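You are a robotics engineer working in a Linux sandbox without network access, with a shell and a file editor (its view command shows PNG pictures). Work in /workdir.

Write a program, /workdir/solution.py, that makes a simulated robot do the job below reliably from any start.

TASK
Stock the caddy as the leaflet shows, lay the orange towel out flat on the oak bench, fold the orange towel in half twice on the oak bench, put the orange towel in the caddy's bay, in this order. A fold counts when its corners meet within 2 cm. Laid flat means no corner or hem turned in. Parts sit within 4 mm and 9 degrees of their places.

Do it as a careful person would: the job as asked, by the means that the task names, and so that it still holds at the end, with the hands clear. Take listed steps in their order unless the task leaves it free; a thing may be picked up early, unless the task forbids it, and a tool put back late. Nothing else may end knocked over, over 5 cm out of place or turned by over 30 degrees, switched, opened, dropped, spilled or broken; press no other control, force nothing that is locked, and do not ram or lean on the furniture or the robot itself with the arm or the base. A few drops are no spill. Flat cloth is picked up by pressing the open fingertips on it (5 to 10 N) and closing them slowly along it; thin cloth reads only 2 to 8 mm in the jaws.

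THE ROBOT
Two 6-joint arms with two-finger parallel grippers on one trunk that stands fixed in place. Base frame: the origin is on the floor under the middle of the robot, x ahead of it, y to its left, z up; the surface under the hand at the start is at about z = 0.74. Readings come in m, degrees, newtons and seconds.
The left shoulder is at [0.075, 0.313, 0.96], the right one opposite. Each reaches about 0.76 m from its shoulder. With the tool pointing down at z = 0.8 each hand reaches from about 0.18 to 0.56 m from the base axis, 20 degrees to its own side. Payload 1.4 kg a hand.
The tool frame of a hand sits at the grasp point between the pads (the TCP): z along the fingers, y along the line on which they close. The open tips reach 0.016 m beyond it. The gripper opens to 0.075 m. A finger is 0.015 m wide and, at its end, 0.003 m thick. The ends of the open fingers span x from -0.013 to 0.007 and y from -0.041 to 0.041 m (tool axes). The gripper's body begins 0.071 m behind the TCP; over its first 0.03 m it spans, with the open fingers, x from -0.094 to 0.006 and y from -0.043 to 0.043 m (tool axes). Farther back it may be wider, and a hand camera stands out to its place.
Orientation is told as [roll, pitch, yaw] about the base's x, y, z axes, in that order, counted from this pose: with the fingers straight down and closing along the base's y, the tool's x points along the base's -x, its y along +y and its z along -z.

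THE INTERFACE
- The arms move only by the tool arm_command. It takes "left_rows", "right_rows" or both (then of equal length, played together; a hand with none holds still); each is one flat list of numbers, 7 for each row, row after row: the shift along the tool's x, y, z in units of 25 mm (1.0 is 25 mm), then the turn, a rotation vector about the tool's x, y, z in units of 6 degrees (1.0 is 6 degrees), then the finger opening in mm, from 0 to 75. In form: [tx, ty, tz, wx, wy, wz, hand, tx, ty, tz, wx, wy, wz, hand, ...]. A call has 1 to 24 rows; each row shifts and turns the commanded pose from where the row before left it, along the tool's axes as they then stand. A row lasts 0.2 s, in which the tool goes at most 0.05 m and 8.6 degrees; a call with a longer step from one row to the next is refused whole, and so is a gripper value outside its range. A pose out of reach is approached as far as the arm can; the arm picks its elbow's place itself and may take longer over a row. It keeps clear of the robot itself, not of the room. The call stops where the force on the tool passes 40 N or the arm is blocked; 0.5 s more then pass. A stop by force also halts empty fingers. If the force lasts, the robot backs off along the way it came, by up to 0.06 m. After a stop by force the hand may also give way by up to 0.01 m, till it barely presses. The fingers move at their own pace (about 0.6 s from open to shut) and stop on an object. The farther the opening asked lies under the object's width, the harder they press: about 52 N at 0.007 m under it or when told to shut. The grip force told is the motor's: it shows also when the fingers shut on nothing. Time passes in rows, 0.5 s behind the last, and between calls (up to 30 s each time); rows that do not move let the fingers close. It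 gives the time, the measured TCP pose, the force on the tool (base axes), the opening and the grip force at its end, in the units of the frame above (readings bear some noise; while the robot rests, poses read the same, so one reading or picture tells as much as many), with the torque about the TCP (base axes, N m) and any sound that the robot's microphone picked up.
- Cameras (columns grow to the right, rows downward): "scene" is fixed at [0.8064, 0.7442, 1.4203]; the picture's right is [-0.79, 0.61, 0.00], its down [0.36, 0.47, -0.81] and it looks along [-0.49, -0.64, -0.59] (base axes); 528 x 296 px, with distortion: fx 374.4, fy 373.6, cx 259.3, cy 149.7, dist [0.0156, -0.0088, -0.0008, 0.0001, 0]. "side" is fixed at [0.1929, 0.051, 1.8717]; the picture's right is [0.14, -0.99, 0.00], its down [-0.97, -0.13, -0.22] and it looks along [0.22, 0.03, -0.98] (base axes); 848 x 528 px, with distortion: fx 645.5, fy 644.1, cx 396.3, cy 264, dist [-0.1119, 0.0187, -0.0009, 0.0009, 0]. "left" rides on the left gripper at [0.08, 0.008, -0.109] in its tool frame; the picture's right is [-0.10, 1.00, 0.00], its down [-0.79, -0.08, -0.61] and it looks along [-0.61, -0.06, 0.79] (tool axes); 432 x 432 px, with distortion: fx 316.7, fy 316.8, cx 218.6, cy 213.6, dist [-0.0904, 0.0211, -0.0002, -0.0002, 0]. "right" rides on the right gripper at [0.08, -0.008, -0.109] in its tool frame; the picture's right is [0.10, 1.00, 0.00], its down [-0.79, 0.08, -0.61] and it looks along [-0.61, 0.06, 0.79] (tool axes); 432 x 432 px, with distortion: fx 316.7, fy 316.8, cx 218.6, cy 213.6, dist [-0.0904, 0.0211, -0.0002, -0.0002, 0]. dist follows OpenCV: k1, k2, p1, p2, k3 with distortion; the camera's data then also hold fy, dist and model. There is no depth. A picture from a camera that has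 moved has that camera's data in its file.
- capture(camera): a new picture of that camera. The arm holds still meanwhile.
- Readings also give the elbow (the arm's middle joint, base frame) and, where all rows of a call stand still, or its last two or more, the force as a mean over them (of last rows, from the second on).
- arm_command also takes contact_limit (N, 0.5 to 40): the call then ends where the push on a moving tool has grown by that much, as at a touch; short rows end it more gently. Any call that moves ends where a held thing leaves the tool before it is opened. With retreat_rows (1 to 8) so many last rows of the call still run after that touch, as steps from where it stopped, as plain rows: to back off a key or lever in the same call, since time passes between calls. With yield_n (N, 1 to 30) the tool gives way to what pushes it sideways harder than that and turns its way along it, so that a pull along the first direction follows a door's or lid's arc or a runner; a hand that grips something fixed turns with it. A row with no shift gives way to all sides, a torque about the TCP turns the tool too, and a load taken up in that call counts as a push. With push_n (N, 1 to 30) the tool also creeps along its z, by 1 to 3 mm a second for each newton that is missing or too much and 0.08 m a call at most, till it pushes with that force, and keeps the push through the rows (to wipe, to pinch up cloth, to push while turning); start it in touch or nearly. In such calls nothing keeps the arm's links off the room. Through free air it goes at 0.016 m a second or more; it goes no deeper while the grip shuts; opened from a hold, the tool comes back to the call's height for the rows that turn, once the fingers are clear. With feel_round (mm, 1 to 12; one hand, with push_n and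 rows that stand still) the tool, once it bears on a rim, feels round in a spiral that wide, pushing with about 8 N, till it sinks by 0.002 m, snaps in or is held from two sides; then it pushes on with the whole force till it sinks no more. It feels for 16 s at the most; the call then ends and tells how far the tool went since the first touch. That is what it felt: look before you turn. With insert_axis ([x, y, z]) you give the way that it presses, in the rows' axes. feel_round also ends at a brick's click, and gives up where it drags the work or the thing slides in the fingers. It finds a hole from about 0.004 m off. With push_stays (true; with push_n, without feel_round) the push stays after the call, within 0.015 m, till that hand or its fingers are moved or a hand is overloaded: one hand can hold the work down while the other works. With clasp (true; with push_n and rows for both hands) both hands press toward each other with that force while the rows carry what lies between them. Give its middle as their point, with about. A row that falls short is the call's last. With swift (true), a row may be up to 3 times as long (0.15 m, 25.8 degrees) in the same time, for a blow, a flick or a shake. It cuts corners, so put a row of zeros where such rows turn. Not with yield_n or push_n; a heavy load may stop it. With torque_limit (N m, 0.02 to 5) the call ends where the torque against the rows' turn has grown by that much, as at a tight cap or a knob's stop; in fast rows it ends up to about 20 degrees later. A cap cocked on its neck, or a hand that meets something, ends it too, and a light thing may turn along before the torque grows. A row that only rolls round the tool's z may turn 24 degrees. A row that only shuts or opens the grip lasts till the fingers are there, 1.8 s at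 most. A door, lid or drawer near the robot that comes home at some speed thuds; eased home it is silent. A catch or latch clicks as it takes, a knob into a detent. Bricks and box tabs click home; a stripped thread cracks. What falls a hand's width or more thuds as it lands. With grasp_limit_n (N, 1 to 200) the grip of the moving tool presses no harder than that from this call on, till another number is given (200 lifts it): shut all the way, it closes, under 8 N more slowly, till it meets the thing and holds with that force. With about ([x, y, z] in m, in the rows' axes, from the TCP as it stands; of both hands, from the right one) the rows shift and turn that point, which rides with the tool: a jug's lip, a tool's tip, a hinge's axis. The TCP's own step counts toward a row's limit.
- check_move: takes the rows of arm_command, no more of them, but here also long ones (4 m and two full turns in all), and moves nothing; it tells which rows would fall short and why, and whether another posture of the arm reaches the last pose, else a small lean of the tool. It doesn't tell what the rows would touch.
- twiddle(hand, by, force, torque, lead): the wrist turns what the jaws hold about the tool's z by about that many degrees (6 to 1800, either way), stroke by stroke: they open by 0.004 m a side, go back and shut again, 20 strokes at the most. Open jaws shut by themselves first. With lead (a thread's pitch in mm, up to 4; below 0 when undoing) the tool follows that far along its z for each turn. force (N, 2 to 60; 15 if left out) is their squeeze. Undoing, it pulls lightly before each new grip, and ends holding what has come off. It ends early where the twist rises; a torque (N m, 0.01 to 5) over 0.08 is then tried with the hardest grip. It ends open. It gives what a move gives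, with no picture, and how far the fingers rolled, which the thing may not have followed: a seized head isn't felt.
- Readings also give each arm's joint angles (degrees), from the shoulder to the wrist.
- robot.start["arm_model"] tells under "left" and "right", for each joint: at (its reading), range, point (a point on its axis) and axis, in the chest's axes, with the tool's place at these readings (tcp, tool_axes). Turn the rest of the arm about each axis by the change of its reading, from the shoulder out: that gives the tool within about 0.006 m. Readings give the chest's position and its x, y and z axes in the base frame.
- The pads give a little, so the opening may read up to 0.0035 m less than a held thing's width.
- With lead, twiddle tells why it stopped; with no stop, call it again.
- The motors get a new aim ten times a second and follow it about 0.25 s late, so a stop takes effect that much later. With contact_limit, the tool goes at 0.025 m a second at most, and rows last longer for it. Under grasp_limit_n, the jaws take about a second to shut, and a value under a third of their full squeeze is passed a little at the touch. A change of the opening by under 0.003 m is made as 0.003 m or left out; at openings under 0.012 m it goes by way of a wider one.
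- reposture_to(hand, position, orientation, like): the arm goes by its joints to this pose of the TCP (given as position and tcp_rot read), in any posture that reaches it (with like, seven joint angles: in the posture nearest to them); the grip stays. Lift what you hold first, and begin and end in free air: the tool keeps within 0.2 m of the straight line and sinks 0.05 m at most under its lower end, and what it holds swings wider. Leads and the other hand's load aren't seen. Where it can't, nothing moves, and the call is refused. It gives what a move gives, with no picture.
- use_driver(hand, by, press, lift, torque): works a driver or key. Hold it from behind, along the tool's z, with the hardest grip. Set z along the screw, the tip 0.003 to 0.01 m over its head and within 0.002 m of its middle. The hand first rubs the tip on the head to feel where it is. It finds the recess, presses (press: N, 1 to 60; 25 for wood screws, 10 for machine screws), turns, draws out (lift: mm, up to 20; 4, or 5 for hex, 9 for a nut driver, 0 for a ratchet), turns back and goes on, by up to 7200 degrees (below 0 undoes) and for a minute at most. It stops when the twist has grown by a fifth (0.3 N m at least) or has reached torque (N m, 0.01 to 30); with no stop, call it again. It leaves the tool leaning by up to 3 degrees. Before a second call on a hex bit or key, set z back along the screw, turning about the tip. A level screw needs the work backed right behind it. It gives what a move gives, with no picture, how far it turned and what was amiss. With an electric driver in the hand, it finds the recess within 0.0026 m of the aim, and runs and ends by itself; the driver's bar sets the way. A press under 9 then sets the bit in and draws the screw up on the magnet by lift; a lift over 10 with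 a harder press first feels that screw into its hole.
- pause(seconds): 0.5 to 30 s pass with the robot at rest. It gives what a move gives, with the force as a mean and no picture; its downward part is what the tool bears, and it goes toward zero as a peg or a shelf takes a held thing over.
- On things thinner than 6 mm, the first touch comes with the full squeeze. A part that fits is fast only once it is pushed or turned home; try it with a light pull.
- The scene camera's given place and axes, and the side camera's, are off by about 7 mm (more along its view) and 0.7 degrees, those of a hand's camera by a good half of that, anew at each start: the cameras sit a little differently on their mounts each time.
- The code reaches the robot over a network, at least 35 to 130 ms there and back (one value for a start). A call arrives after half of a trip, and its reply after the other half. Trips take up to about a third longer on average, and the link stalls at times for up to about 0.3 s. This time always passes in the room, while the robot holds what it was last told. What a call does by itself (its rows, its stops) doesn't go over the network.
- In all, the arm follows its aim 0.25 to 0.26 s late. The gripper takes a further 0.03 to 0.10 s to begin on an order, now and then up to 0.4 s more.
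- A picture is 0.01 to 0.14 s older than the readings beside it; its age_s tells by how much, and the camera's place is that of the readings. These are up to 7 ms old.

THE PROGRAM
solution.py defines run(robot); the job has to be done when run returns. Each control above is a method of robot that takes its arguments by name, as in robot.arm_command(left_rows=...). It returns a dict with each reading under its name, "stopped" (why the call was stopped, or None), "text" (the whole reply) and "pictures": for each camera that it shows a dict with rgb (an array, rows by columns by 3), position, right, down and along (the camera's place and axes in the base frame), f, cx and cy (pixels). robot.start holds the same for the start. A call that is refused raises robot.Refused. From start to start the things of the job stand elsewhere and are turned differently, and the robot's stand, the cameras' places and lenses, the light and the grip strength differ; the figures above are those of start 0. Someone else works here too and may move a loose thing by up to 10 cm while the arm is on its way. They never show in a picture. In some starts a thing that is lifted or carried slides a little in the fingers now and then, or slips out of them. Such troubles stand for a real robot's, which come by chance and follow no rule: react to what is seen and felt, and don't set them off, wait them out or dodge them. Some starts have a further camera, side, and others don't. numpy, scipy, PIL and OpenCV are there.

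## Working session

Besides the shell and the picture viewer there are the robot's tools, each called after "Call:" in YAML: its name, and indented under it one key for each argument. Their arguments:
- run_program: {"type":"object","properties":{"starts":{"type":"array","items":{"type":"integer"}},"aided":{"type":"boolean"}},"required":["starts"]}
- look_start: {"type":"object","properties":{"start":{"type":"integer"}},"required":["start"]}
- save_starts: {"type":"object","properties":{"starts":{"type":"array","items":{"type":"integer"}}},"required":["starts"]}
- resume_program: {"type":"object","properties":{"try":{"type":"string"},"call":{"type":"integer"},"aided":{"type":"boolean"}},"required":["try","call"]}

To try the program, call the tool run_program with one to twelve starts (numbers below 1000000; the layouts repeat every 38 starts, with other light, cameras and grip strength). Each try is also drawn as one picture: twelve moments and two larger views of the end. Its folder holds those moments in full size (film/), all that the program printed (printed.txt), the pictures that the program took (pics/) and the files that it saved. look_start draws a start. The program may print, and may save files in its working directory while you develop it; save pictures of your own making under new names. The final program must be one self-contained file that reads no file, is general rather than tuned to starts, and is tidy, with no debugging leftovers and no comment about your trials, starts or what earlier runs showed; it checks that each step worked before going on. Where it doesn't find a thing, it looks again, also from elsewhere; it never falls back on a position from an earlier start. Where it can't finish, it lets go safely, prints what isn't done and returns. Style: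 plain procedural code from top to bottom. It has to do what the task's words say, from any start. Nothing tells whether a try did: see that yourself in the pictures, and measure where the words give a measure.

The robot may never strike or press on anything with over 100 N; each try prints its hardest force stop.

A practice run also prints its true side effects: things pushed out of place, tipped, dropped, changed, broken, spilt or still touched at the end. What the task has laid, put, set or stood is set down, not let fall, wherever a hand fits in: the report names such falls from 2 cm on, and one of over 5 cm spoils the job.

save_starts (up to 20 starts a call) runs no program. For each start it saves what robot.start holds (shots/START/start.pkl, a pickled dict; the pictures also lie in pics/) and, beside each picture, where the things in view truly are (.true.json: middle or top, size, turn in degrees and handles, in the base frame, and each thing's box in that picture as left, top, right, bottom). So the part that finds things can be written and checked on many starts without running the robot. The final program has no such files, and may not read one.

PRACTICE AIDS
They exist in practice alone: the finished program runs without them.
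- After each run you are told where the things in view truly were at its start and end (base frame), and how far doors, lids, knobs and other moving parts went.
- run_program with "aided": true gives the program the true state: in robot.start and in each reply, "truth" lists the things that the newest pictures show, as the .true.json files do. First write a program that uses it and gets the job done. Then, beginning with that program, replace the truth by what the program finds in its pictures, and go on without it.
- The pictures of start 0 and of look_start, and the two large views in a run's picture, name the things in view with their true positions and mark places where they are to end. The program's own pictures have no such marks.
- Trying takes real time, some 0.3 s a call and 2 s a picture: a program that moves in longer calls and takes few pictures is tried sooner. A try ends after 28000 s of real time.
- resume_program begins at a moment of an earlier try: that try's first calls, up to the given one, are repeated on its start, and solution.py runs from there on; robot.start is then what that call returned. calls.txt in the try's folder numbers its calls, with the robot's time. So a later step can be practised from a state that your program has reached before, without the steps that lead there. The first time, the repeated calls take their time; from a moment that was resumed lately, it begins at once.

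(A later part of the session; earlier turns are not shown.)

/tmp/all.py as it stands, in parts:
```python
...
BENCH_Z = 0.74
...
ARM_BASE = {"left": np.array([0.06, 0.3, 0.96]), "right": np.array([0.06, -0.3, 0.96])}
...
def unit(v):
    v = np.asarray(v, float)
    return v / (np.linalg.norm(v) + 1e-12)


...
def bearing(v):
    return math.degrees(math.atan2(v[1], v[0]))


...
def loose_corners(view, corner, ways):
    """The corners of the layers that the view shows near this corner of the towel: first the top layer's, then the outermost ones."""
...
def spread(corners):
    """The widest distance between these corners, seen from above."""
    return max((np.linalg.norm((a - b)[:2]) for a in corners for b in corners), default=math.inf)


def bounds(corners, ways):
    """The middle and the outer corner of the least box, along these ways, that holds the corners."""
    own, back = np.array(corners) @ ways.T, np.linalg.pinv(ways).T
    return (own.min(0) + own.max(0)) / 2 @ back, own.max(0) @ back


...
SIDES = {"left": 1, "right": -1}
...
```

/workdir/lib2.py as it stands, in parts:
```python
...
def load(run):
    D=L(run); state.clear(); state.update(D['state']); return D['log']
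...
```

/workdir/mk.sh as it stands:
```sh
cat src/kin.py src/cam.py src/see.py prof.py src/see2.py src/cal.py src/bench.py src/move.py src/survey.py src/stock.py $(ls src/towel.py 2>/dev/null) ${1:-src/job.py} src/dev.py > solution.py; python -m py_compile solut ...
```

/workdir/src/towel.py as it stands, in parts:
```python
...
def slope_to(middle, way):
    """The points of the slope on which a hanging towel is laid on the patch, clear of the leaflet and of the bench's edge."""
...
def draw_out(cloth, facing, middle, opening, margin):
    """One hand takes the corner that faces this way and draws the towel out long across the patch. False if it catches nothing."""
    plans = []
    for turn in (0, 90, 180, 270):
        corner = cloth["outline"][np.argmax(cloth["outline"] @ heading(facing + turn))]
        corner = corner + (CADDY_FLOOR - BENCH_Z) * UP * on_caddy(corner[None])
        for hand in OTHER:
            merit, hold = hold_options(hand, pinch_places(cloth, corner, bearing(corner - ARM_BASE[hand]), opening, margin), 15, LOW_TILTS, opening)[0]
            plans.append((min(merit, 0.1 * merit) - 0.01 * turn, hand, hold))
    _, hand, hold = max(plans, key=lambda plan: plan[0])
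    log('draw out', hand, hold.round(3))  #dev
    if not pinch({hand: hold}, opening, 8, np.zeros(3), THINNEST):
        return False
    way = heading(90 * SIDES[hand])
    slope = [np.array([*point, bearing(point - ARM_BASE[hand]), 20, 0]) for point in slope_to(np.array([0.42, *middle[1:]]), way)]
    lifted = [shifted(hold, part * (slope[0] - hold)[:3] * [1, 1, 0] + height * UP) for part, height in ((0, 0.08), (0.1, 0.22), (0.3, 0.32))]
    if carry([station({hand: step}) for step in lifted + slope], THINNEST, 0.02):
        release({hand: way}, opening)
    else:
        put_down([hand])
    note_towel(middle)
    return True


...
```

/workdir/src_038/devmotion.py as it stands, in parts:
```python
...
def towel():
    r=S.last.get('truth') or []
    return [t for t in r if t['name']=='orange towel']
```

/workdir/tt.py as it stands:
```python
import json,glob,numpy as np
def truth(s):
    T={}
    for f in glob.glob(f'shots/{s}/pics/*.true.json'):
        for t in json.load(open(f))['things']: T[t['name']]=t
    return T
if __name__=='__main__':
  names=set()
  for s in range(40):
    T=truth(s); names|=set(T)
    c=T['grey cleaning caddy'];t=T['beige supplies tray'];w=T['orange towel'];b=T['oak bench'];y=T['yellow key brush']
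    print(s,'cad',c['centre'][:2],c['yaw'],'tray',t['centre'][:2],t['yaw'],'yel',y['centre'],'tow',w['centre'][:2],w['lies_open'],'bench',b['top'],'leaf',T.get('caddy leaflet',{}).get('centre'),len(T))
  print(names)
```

```bash
cd /workdir; cat > t76.py <<'E'
from lib2 import *
import sys,pickle
S=pickle.load(open('/tmp/cl.pkl','rb'))
for name,v,C,box,hand,strip in S:
    k=np.argmin(box@[1,-SIDES[hand],0]); ways=np.array([unit(box[k]-box[k-1]),unit(box[k]-box[(k+1)%4])])
    z=BENCH_Z+(0.011 if strip else 0.023)
    r=loose_corners(v,np.append(box[k][:2],z),ways)
    D=np.linalg.norm(C[:,None,:2]-C[:,:2],axis=2).max()
    m,o=bounds(r,ways)
    print(name,'%d/%d'%(spread(r)*1000,D*1000),((m-C.mean(0))@ways.T*1000).round(),end=' | ')
E
python t76.py; echo; cat src/stock.py
```

```text
152l1 34/21 [-19.   5.] | 152r1 5/17 [-0.  6.] | 152r0 21/26 [-5.  7.] | 152r0 31/42 [ 0. 12.] | 152r0 38/43 [ 1. 10.] | 153l1 16/15 [-1.  0.] | 153r1 1/4 [3. 0.] | 154l1 15/15 [-0.  1.] | 154r1 3/2 [ 4. -2.] | 154l1 23/28 [-3.  5.] | 154r1 1/12 [5. 4.] | 154l1 13/16 [-3.  2.] | 154r1 7/4 [ 4. -3.] | 155l1 37/34 [-1. -1.] | 155r1 48/4 [ 11. -19.] | 155l1 17/16 [-0.  1.] | 155r1 6/4 [ 2. -1.] | 155l1 22/19 [-5.  1.] | 155r1 13/11 [ 1. -1.] | 160l1 20/18 [-1.  3.] | 160r1 25/12 [ 4. -5.] | 161l1 17/17 [-0.  1.] | 161r1 10/9 [2. 1.] | 161l1 39/38 [1. 2.] | 161r1 8/1 [ 3. -2.] | 165l1 10/9 [-0.  2.] | 165r1 2/1 [ 1. -0.] | 165l1 11/11 [0. 0.] | 165r1 7/4 [-3. -1.] | 168l1 23/16 [-6.  7.] | 168r1 3/2 [ 3. -0.] | 172l1 17/15 [ 1. -0.] | 172r1 7/5 [ 3. -1.] | 172r0 21/22 [2. 4.] | 172r0 24/22 [-1.  4.] | 174l1 16/14 [0. 1.] | 174r1 6/3 [ 1. -1.] | 174r0 20/22 [8. 4.] | 174r0 17/29 [8. 5.] | 176l1 21/20 [-1.  0.] | 176r1 3/11 [ 7. -0.] | 176r0 12/13 [ 3. -1.] | 176r0 17/12 [-2.  2.] | 176r0 33/24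 [-5.  2.] | 


# ---------------------------------------------------------------- stocking the caddy

# Heights above its foot at which each supply may be gripped, the best first.
GRIP_HEIGHTS = {"yellow": (0.058, 0.066, 0.073), "white": (0.066, 0.076, 0.084), "red": (0.056, 0.064), "blue": (0.072, 0.082),
                "pink": (0.048, 0.056), "purple": (0.044, 0.054), "green": (0.044, 0.052, 0.058)}
GRIP_WIDTHS = {"yellow": 0.024, "white": 0.032, "red": 0.05, "blue": 0.036, "pink": 0.021, "purple": 0.027, "green": 0.052}
SOFT_GRIP = 25
TILTS = (-20, -10, 0, 10, 20, 30, 40, 50, 56, 61)


def standing(name, foot):
    return {"name": name, "at": np.array(foot, float), "axes": np.eye(3)}


def in_tool(thing, pose):
    return dict(thing, at=(thing["at"] - pose[0]) @ pose[1], axes=pose[1].T @ thing["axes"])


def in_room(held, pose):
    return dict(held, at=pose[0] + pose[1] @ held["at"], axes=pose[1] @ held["axes"])


def open_for(name, spare):
    return min(0.075, 2 * max(r for _, r in ENVELOPES[name]) + spare)


def best_approach(hand, name, foot, tilt, height, spare, strain=0):
    """The best way for the hand to come to, or leave, the supply standing at foot: merit, pose, and the way back."""
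    best, opening = (-1e9, None, None), open_for(name, spare)
    for turn in sorted(range(-105, 106, 15), key=abs):
        yaw = bearing(foot - ARM_BASE[hand]) + turn
        pose = foot + UP * height, tool_axes(yaw, tilt)
        reach = within_reach(hand, pose) + strain
        if reach < 0 or 12 + 4 - 0.03 * abs(turn) < best[0]:
            continue
        gap = clearance(hand, pose, opening, None, (name,))
        for back in (unit(UP - pose[1][:, 2]), UP, -pose[1][:, 2]):
            if 1000 * min(gap, 0.012) + 4 - 0.03 * abs(turn) <= best[0]:
                break
            way_gap = min(clearance(hand, (pose[0] + d * back, pose[1]), opening, None, (name,)) for d in (0.025, 0.05, 0.08))
            way_reach = min(reach, *(within_reach(hand, (pose[0] + way, pose[1])) + strain for way in (0.08 * back, 0.035 * UP)))
            merit = 1000 * min(gap, way_gap, 0.012) + 0.5 * min(way_reach, 8) - 0.03 * abs(turn)
            if way_reach >= 0 and merit > best[0]:
                best = merit, pose, back
    return best


def plan_grip(hand, name, source, target, strain=0):
    """The tilt and height of grip that suit both ends of a carry: merit, and the approaches at both ends."""
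    best = -1e9, None, None
    for tilt in TILTS:
        for rank, height in enumerate(GRIP_HEIGHTS[name]):
            body = gripper_balls(round(1000 * GRIP_WIDTHS[name]))[1]
            own_gap = (gap_to_supply(standing(name, np.zeros(3)), UP * height + body[:, :3] @ tool_axes(0, tilt).T) - body[:, 3]).min()
            eye = UP * height + tool_axes(0, tilt) @ state["mount"][hand][0]
            foot_out_of_sight = tilt - math.degrees(math.atan2(-eye[0] - GRIP_WIDTHS[name] / 2, eye[2] + 0.01)) + 10
            cost = 1.0 * rank + 0.04 * abs(tilt - 15) + 500 * max(0.0, 0.008 - own_gap) + 0.3 * max(0.0, foot_out_of_sight) * (hand == "right")
            if own_gap < 0.002 or 16 - cost < best[0]:
                continue
            there = best_approach(hand, name, target, tilt, height, 0.012, strain)
            here = best_approach(hand, name, source, tilt, height, 0.02, strain) if there[0] - cost > best[0] else there
            if min(here[0], there[0]) - cost > best[0]:
                best = min(here[0], there[0]) - cost, here[1:], there[1:]
                log_plan = (tilt, height, round(here[0], 1), round(there[0], 1), round(own_gap, 4))  #dev
    log('plan', hand, name, round(best[0], 1), log_plan if best[1] else None)  #dev
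    return best


def handover_spots(name):
    """Free places on the bench that both hands reach, the best first."""
    points = MAP_POINTS[::5, ::5].reshape(-1, 3)
    room = np.minimum(gaps(points + 0.005 * UP, ("bench", name)), 2 * (points[:, 0] - state["front"]))
    left, right = (np.linalg.norm((points - ARM_BASE[hand])[:, :2], axis=1) for hand in OTHER)
    merit = np.minimum(room, 0.09) - 0.6 * np.maximum(left - 0.45, 0) - 0.6 * np.maximum(right - 0.42, 0) - np.maximum(0.3 - right, 0) - np.maximum(0.3 - points[:, 0], 0)
    spots = []
    for k in np.argsort(-np.where(room > 0.035, merit, -9))[:200]:
        if room[k] > 0.035 and all(np.linalg.norm(points[k] - other) > 0.07 for other in spots):
            spots.append(points[k])
    return spots[:5]


def see_held(hand, view):
    """Measures how the supply sits in the fingers, where it may have slid down; False if it isn't seen there."""
    held, (p, R) = state["held"][hand], view["tool"]
    expected, best = in_room(held, view["tool"]), None
    log('carried', held["name"], truth_of(expected), 'tool', np.round(np.degrees(rotvec(expected['axes']))[:2]), round(width_now(hand) * 1000, 1))  #dev
    pivot = cross(R[:, 1], expected["at"] - p)
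    ways = np.array([[*(0.0007 * R[:, 0]), 0, 0, 0], [*(0.0007 * R[:, 2]), 0, 0, 0], [*(0.0007 * R[:, 1]), 0, 0, 0],
                     [*(0.008 * pivot), *(0.008 * R[:, 1])], [0, 0, 0, *(0.008 * unit(cross(R[:, 1], expected["axes"][:, 2])))]])
    others = list(state["things"].values())
    for drop in np.arange(0, 0.025, 0.004):
        seen = fit_thing(view, dict(expected, at=expected["at"] - drop * expected["axes"][:, 2]), np.vstack([ways, [*(-0.002 * (drop > 0) * UP), 0, 0, 0]]), others, (5, 3, 2.5))
        merit = seen["match"] - 0.15 * (drop > 0) if seen else 0.0
        if merit > (best[0] if best else 0.3):
            best = merit, seen
    log('held', hand, held["name"], None if best is None else (round(best[1]["match"], 2), np.round((best[1]["at"] - expected["at"]) * 1000, 1)), truth_of(best[1]) if best else '')  #dev
    if best:
        state["held"][hand] = in_tool(dict(held, at=best[1]["at"], axes=best[1]["axes"]), view["tool"])
    return bool(best)


def holding(hand):
    return state["held"][hand] is not None and width_now(hand) > 0.4 * GRIP_WIDTHS[state["held"][hand]["name"]]


def look_closely(hand, name, R):
    """Looks at a supply from the side that the axes R come from. Gives it as seen, or forgets it."""
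    known = state["things"][name]
    middle = known["at"] + 0.6 * HEIGHTS[name] * UP
    turn = wrap(bearing(R[:, 1]) - 90 - bearing(middle - ARM_BASE[hand]))
    for way in ((turn, min(20.0, math.degrees(math.asin(-R[2, 0]))), 0.24), (turn / 2, 5, 0.33), (-50 if turn > 0 else 50, 5, 0.3)):
        view = look_at(hand, middle, *way)
        seen = view and spot(view, name)
        log('pick', name, truth_of(seen) if seen else None)  #dev
        if seen:
            record(view, seen, 0.012)
            update(view)
            return seen
    del state["things"][name]
    return None


def pick(hand, name, approach):
    """Takes the supply up; False if it wasn't where it had been, or wasn't caught."""
    (p, R), back = approach
    was = state["things"][name]["at"]
    state["grip"][hand] = 1000 * open_for(name, 0.02)
    seen = look_closely(hand, name, R)
    if not seen or np.linalg.norm((seen["at"] - was)[:2]) > 0.012:
        return False
    goal = seen["at"] + p - was, R
    if clearance(hand, goal, open_for(name, 0.02), None, (name,)) < 0:
        return False
    travel(hand, (goal[0] + 0.08 * back, R))
    view = look(hand)
    again = spot(view, name)
    if again and np.linalg.norm((again["at"] - seen["at"])[:2]) > 0.012:
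        record(view, again)
        return False
    log('again', name, truth_of(again) if again else None)  #dev
    if again and again["whole"] > 0.6 * seen["whole"]:
        seen, goal = again, (again["at"] + p - was, R)
    slide(hand, goal, 0.016)
    settle(hand, goal[0], 0.0025)
    pose = tool_now(hand)
    set_grip([hand], 0.0, grasp_limit_n=SOFT_GRIP if name == "red" else 200)
    held = in_tool(standing(name, seen["at"]), pose)
    held["at"][1] = 0.0
    if name == "red":
        held["shown to"] = 0.027
    state["held"][hand] = held
    log('gripped', name, width_now(hand))  #dev
    del state["things"][name]
    if holding(hand):
        slide(hand, (tool_now(hand)[0] + 0.03 * UP, R), 0.01)
        if holding(hand):
            see_held(hand, look(hand))
            return True
    state["held"][hand], state["things"][name] = None, standing(name, seen["at"])
    set_grip([hand], open_for(name, 0.02))
    slide(hand, (goal[0] + 0.08 * back, R))
    return False


def carrying_pose(hand, foot, R):
    """The pose near the axes R at which the held supply stands upright with its foot there."""
    held = state["held"][hand]
    axis = R @ held["axes"][:, 2]
    R = rot(unit(cross(axis, UP)) * math.acos(min(1.0, axis[2]))) @ R
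    return foot - R @ held["at"], R


def foot_now(hand):
    return in_room(state["held"][hand], tool_now(hand))["at"]


def let_go(hand, back):
    """Opens the fingers round the supply and draws the hand back."""
    thing = in_room(state["held"][hand], tool_now(hand))
    set_grip([hand], min(0.075, width_now(hand) + 0.006))
    set_grip([hand], open_for(thing["name"], 0.012))
    state["held"][hand] = None
    state["things"][thing["name"]] = upright(thing)
    p, R = tool_now(hand)
    command({hand: straight(hand, (p, R), (p + 0.02 * back, R), 0.007) + straight(hand, (p + 0.02 * back, R), (p + 0.08 * back, R), 0.02)})


def lower(hand, level):
    """Lowers the held supply in small steps till it rests, near that level; False if it meets nothing."""
    owed = 0.0
    while holding(hand) and foot_now(hand)[2] > level - 0.012:
        step = 0.0025 if foot_now(hand)[2] < level + 0.01 else 0.004
        owed = max(0.0, 0.9 * owed + step + nudge(hand, step)[2])
        if owed > (0.0035 if foot_now(hand)[2] < level + 0.009 else 0.009):
            if abs(foot_now(hand)[2] - level) < 0.009:
                state["touches"][hand].append((joints_now(hand), state["held"][hand]["at"], level))
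            return holding(hand)
    return False


def set_down(hand, foot, approach):
    """Stands the held supply on the bench."""
    (_, R), back = approach
    name = state["held"][hand]["name"]
    travel(hand, carrying_pose(hand, foot + 0.03 * UP, R))
    if not holding(hand):
        return False
    see_held(hand, look(hand))
    slide(hand, carrying_pose(hand, foot + 0.011 * UP, R), 0.005)
    lower(hand, foot[2])
    if not holding(hand):
        return False
    log('down', name, np.round((foot_now(hand) - foot) * 1000, 1))  #dev
    let_go(hand, back)
    calibrate(2)
    view = look(hand)
    seen = spot(view, name)
    log('stood', name, truth_of(seen) if seen else None)  #dev
    if seen:
        record(view, seen, 0.0)
    else:
        del state["things"][name]
    return bool(seen)


def steer_in(hand, hole):
    """Steers the held supply's foot down into the hole in small steps; False if it comes to rest on the rim."""
    owed = 0.0
    for count in range(24):
        off = hole - foot_now(hand)
        if off[2] > 0.006 or owed > 0.0045 or not holding(hand):
            break
        aside = np.clip(off * [1, 1, 0], -0.003, 0.003) * (off[2] < 0.001 and owed < 0.003)
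        step = 0.0005 if -0.0055 < off[2] < -0.002 and np.linalg.norm(aside) > 0.0009 and count < 12 else 0.0028
        went = nudge(hand, step, aside)
        owed = max(0.0, 0.9 * owed + step + went[2]) * (off[2] > -0.006)
    log('in', np.round((foot_now(hand) - hole) * 1000, 1), count)  #dev
    return holding(hand) and foot_now(hand)[2] < hole[2] - 0.005


def feel_in(hand, hole):
    """Feels round on the rim with the held supply till it sinks into the hole."""
    play({hand: [STILL + [state["grip"][hand]]]}, push_n=4, feel_round=6, insert_axis=[float(x) for x in -state["aim"][hand][1][2]])
    log('feel', np.round((foot_now(hand) - hole) * 1000, 1), state['reply'][hand + '_contact_force'], state['reply']['stopped'], extra())  #dev
    relax(hand)
    return holding(hand) and foot_now(hand)[2] < hole[2] - 0.005


def sight_hole(hand, on_rim):
    """Looks at the held supply and its ring; gives where the ring is, or None. A supply that rests on the rim has a known height."""
    view, name = look(hand), state["held"][hand]["name"]
    if not on_rim:
        see_held(hand, view)
    carried = state["things"][name] = in_room(state["held"][hand], view["tool"])
    caddy = spot(view, "caddy")
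    del state["things"][name]
    log('hover', name, truth_of(caddy) if caddy else None)  #dev
    if not caddy:
        return None
    record(view, caddy, 0.008)
    hole = hole_of(name, caddy)
    rise = hole[2] - carried["at"][2]
    if on_rim and abs(rise) < 0.005:
        sight = carried["at"] - view["t"]
        state["held"][hand] = in_tool(dict(carried, at=carried["at"] + sight * rise / min(sight[2], -0.1)), view["tool"])
        log('rim', name, round(rise * 1000, 1), np.round((foot_now(hand) - hole) * 1000, 1), true_miss(name))  #dev
    return hole


def insert(hand, approach):
    """Stands the held supply in its ring."""
    (_, R), back = approach
    name = state["held"][hand]["name"]
    planned = hole_of(name)
    travel(hand, carrying_pose(hand, planned + 0.024 * UP, R))
    hole = sight_hole(hand, False) if holding(hand) else None
    if hole is None and holding(hand):
        view = look_at(hand, planned, 0, 15, 0.33)
        caddy = view and spot(view, "caddy")
        if caddy:
            record(view, caddy, 0.008)
        elif not look_for("caddy"):
            return False
        hole = hole_of(name)
        if np.linalg.norm(hole - planned) < 0.012:
            travel(hand, carrying_pose(hand, hole + 0.024 * UP, R))
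    if not holding(hand) or np.linalg.norm(hole - planned) > 0.012:
        return False
    for _ in range(4):
        slide(hand, carrying_pose(hand, hole + 0.012 * UP, R), 0.004)
        if steer_in(hand, hole) or not holding(hand):
            break
        seen = sight_hole(hand, True)
        hole = hole if seen is None else seen
        if np.linalg.norm((foot_now(hand) - hole)[:2]) < 0.005 and feel_in(hand, hole):
            break
        slide(hand, carrying_pose(hand, hole + 0.022 * UP, R), 0.008)
        seen = sight_hole(hand, False)
        hole = hole if seen is None else seen
    else:
        return False
    lower(hand, CADDY_FLOOR)
    log('floor', name, np.round((foot_now(hand) - hole) * 1000, 1))  #dev
    if not holding(hand):
        return False
    let_go(hand, back)
    state["stocked"].append(name)
    calibrate(2)
    place_stocked()
    return is_stocked(hand, name)


def is_stocked(hand, name):
    """Checks that the supply stands in its ring."""
    for turn in (None, 0, 50):
        view = look(hand) if turn is None else look_at(hand, hole_of(name) + 0.02 * UP, turn, 10, 0.27)
        seen = view and spot(view, name, 0.3, False)
        log('left in', name, true_miss(name), seen and (round(seen['match'], 2), round(seen['whole'], 2), np.round((seen["at"] - hole_of(name)) * 1000, 1)))  #dev
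        if seen and np.linalg.norm((seen["at"] - hole_of(name))[:2]) < 0.006:
            return True
    state["stocked"].remove(name)
    del state["things"][name]
    return False


def look_for(name):
    """Looks for the caddy or a standing supply over the bench."""
    for outlooks in (OUTLOOKS, MORE_OUTLOOKS):
        for hand in OTHER:
            park(OTHER[hand])
            side = np.sign(ARM_BASE[hand][1])
            for x, y, z, yaw, tilt in outlooks:
                travel(hand, (np.array([x, side * y, z]), tool_axes(side * yaw, tilt)))
                view = look(hand)
                seen = spot(view, name, 0.5)
                if seen:
                    log('found', name, truth_of(seen))  #dev
                    record(view, seen)
                    return True
    return False


def approach_holding(hand, foot):
    """The best way to bring the supply to foot, gripped as it is."""
    held = state["held"][hand]
    tilt = math.degrees(math.asin(np.clip(-held["axes"][0, 2], -1, 1)))
    return max((best_approach(hand, held["name"], foot, tilt, -held["at"] @ held["axes"][:, 2], 0.012, strain) for strain in (0, 3)), key=lambda way: way[0])


def put_aside(hand):
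    """Stands the held supply on a free place of the bench."""
    name = state["held"][hand]["name"]
    ways = [(approach_holding(hand, place), place) for place in handover_spots(name)]
    (merit, *approach), place = max(ways, key=lambda way: way[0][0], default=((-1e9,), None))
    return merit > 0 and set_down(hand, place, approach)


def plan_handover(name, at, hole):
    """A place on the bench to which the left hand can bring the supply and from which the right can stock it."""
    best = -3, None, None, None
    for strain in (0, 3, 6):
        for place in handover_spots(name):
            merit, here, there = plan_grip("left", name, at, place, strain)
            if merit > max(0, best[0] + strain / 2):
                merit = min(merit, plan_grip("right", name, place, hole, strain)[0])
            if merit > max(0, best[0] + strain / 2):
                best = merit - strain / 2, place, here, there
            if best[0] > 4:
                return best[1:]
    return best[1:]


def stock(name):
    """Brings one supply into its ring, by way of the bench where the right hand doesn't reach it well."""
    handed_over = False
    for _ in range(8):
        if name not in state["things"] and not look_for(name):
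            return False
        at, hole = state["things"][name]["at"], hole_of(name) - 0.022 * UP
        must, merit = handed_over or at[1] < -0.2, -1e9
        for strain in (0, 4) if must else (0,) * int(np.linalg.norm((at - ARM_BASE["right"])[:2]) < 0.53):
            if merit < 4:
                merit, here, there = plan_grip("right", name, at, hole, strain)
        if merit > (0 if must else 4):
            park("left")
            if pick("right", name, here):
                for _ in range(3):
                    if insert("right", there):
                        return True
                    if not holding("right"):
                        break
                    merit, *there = approach_holding("right", hole_of(name) - 0.022 * UP)
                    if merit < 2:
                        break
        else:
            park("right")
            place, here, there = plan_handover(name, at, hole)
            if place is None:
                return False
            handed_over = pick("left", name, here) and set_down("left", place, there)
        for hand in OTHER:
            if holding(hand):
                log('ASIDE', name, hand)  #dev
                put_aside(hand)
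            if holding(hand):
                return False
            if state["held"][hand]:
                log('LOST', name, hand, state['reply']['text'][:300])  #dev
                state["held"][hand] = None
                set_grip([hand], 0.075)
    return False
```

```bash
cd /workdir; cat t19.py; grep -l "plan_grasp\|grasp_plans\|def stock" t*.py
```

```text
exec(open('lib2.py').read())
import tt,sys,os,time
def scene(s):
    D=load('012_start1'); T=tt.truth(s); th={}
    state['unknowns']={h:np.zeros(19) for h in OTHER}; state['stocked']=[]
    for n in SUPPLIES: th[n]=standing(n,np.array(T[NM[n]]['centre'])-UP*HEIGHTS[n]/2)
    c=T[NM['caddy']]; th['caddy']=dict(name='caddy',at=np.array([*c['centre'][:2],CADDY_TOP]),axes=rot(UP*np.radians(c['yaw'])))
    c=T[NM['tray']]; th['tray']=dict(name='tray',at=np.array([*c['centre'][:2],BENCH_Z]),axes=rot(UP*np.radians(c['yaw'])))
    c=T[NM['towel']]; th['towel']=dict(name='towel',at=np.array([c['centre'][0]+.011,c['centre'][1]-.008,BENCH_Z]),axes=rot(UP*.238),half=np.array([.108,.113]),top=.795)
    if os.path.exists(f'runs/012_start{s}') and s!=10: th['leaflet']=L(f'012_start{s}')['state']['things']['leaflet']
    elif 'caddy leaflet' in T:
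        c=T['caddy leaflet']; A=rot(UP*np.radians(c['yaw']+90)); th['leaflet']=dict(name='leaflet',at=np.array([*c['centre'][:2],BENCH_Z])-0.0965*A[:,0],axes=A)
    state['things']=th; state['front']=T['oak bench']['top'][0]-0.39
if __name__=='__main__':
  for s in map(int,sys.argv[1:]):
    scene(s); o=[]; t0=time.time()
    for n in SUPPLIES:
        at,hole=state['things'][n]['at'],hole_of(n)-0.022*UP; best=(-99,0,0,0)
        for place in handover_spots(n)[:3]:
            a=plan_grip('left',n,at,place); b=plan_grip('right',n,place,hole)
            if min(a[0],b[0])>best[0]: best=(min(a[0],b[0]),a[0],b[0],math.degrees(math.asin(-b[1][0][1][2,0])))
            if best[0]>4: break
        o.append('%s %.0f/%.0f@%.0f'%(n[:2],*best[1:])); state['stocked'].append(n); place_stocked()
    print(s,'L' if 'leaflet' in state['things'] else '-',' '.join(o),'%.0fs'%(time.time()-t0),flush=True)
```

```bash
cd /workdir; V=1 X=1 Q=1 timeout 200 python t55.py 0 4 | cut -c1-250
```

```text
     draw out -16.3 {'r': [0.42, 0.282, 1.08, 58.261, 70.0, 0.0]}
 0 f0.22 (0.418  0.09   0) r45T 325 lk1 lk1 f2 5/-80/4 lk1 trim 6/6/6 hem3 stow 7 yaw0 t6/6 way-9[6, 6, 6, 6, 6, 6] sc32/5 lk1 trim -93/1/6 os 4 open/3 draw out/-16 12s
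     draw out -93.1 {'r': [0.42, 0.314, 1.08, 59.616, 16.0, 0.0]}
     draw out -35.8 {'r': [0.42, 0.314, 1.033, 59.616, 70.0, 0.0]}
 4 f0.32 (0.499  0.12  -6) r47T 323 lk1 lk1 f2 7/-93/6 lk1 trim 6/6/6 hem6 stow 11 yaw-6 t24/24 way-26[24, 24, 24, 24, 24, 24] sc32/5 lk1 trim -93/1/6 os 5 open/3 draw out/-93 14s
```

```bash
cd /workdir; python - <<'E'
s=open('src/towel.py').read()
old="""    slope = [np.array([*point, bearing(point - ARM_BASE[hand]), 20, 0]) for point in slope_to(np.array([0.42, *middle[1:]]), way)]
"""
new="""    points = [np.minimum(point, [1, 0.19 if hand == "right" else 1, 2]) for point in slope_to(np.array([0.42, *middle[1:]]), way)]
    slope = [np.array([*point, bearing(point - ARM_BASE[hand]), 20, 0]) for point in points]
"""
assert old in s
open('src/towel.py','w').write(s.replace(old,new))
E
V=1 X=1 Q=1 timeout 200 python t55.py 0 4 | cut -c1-250; grep -n "map_value" -A4 src/*.py | head; sh mk.sh; cp src/towel.py src_041/
```

```text
 0 f0.22 (0.418  0.09   0) r45T 325 lk1 lk1 f2 5/-80/4 lk1 trim 6/6/6 hem3 stow 7 yaw0 t6/6 way-9[6, 6, 6, 6, 6, 6] sc32/5 lk1 trim -93/1/6 os 4 open/3 draw out/4 11s
 4 f0.32 (0.499  0.12  -6) r47T 323 lk1 lk1 f2 7/-93/6 lk1 trim 6/6/6 hem6 stow 11 yaw-6 t24/24 way-26[24, 24, 24, 24, 24, 24] sc32/5 lk1 trim -93/1/6 os 5 open/3 draw out/4 12s
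src/bench.py:22:def map_value(grid, points):
src/bench.py-23-    return sample(grid.astype(np.float32), (np.asarray(points)[..., 1::-1] - [MAP_Y[0], MAP_X[0]]) / CELL)
src/bench.py-24-
src/bench.py-25-
src/bench.py-26-def best_place(views, marks, xs, ys, yaws):
```

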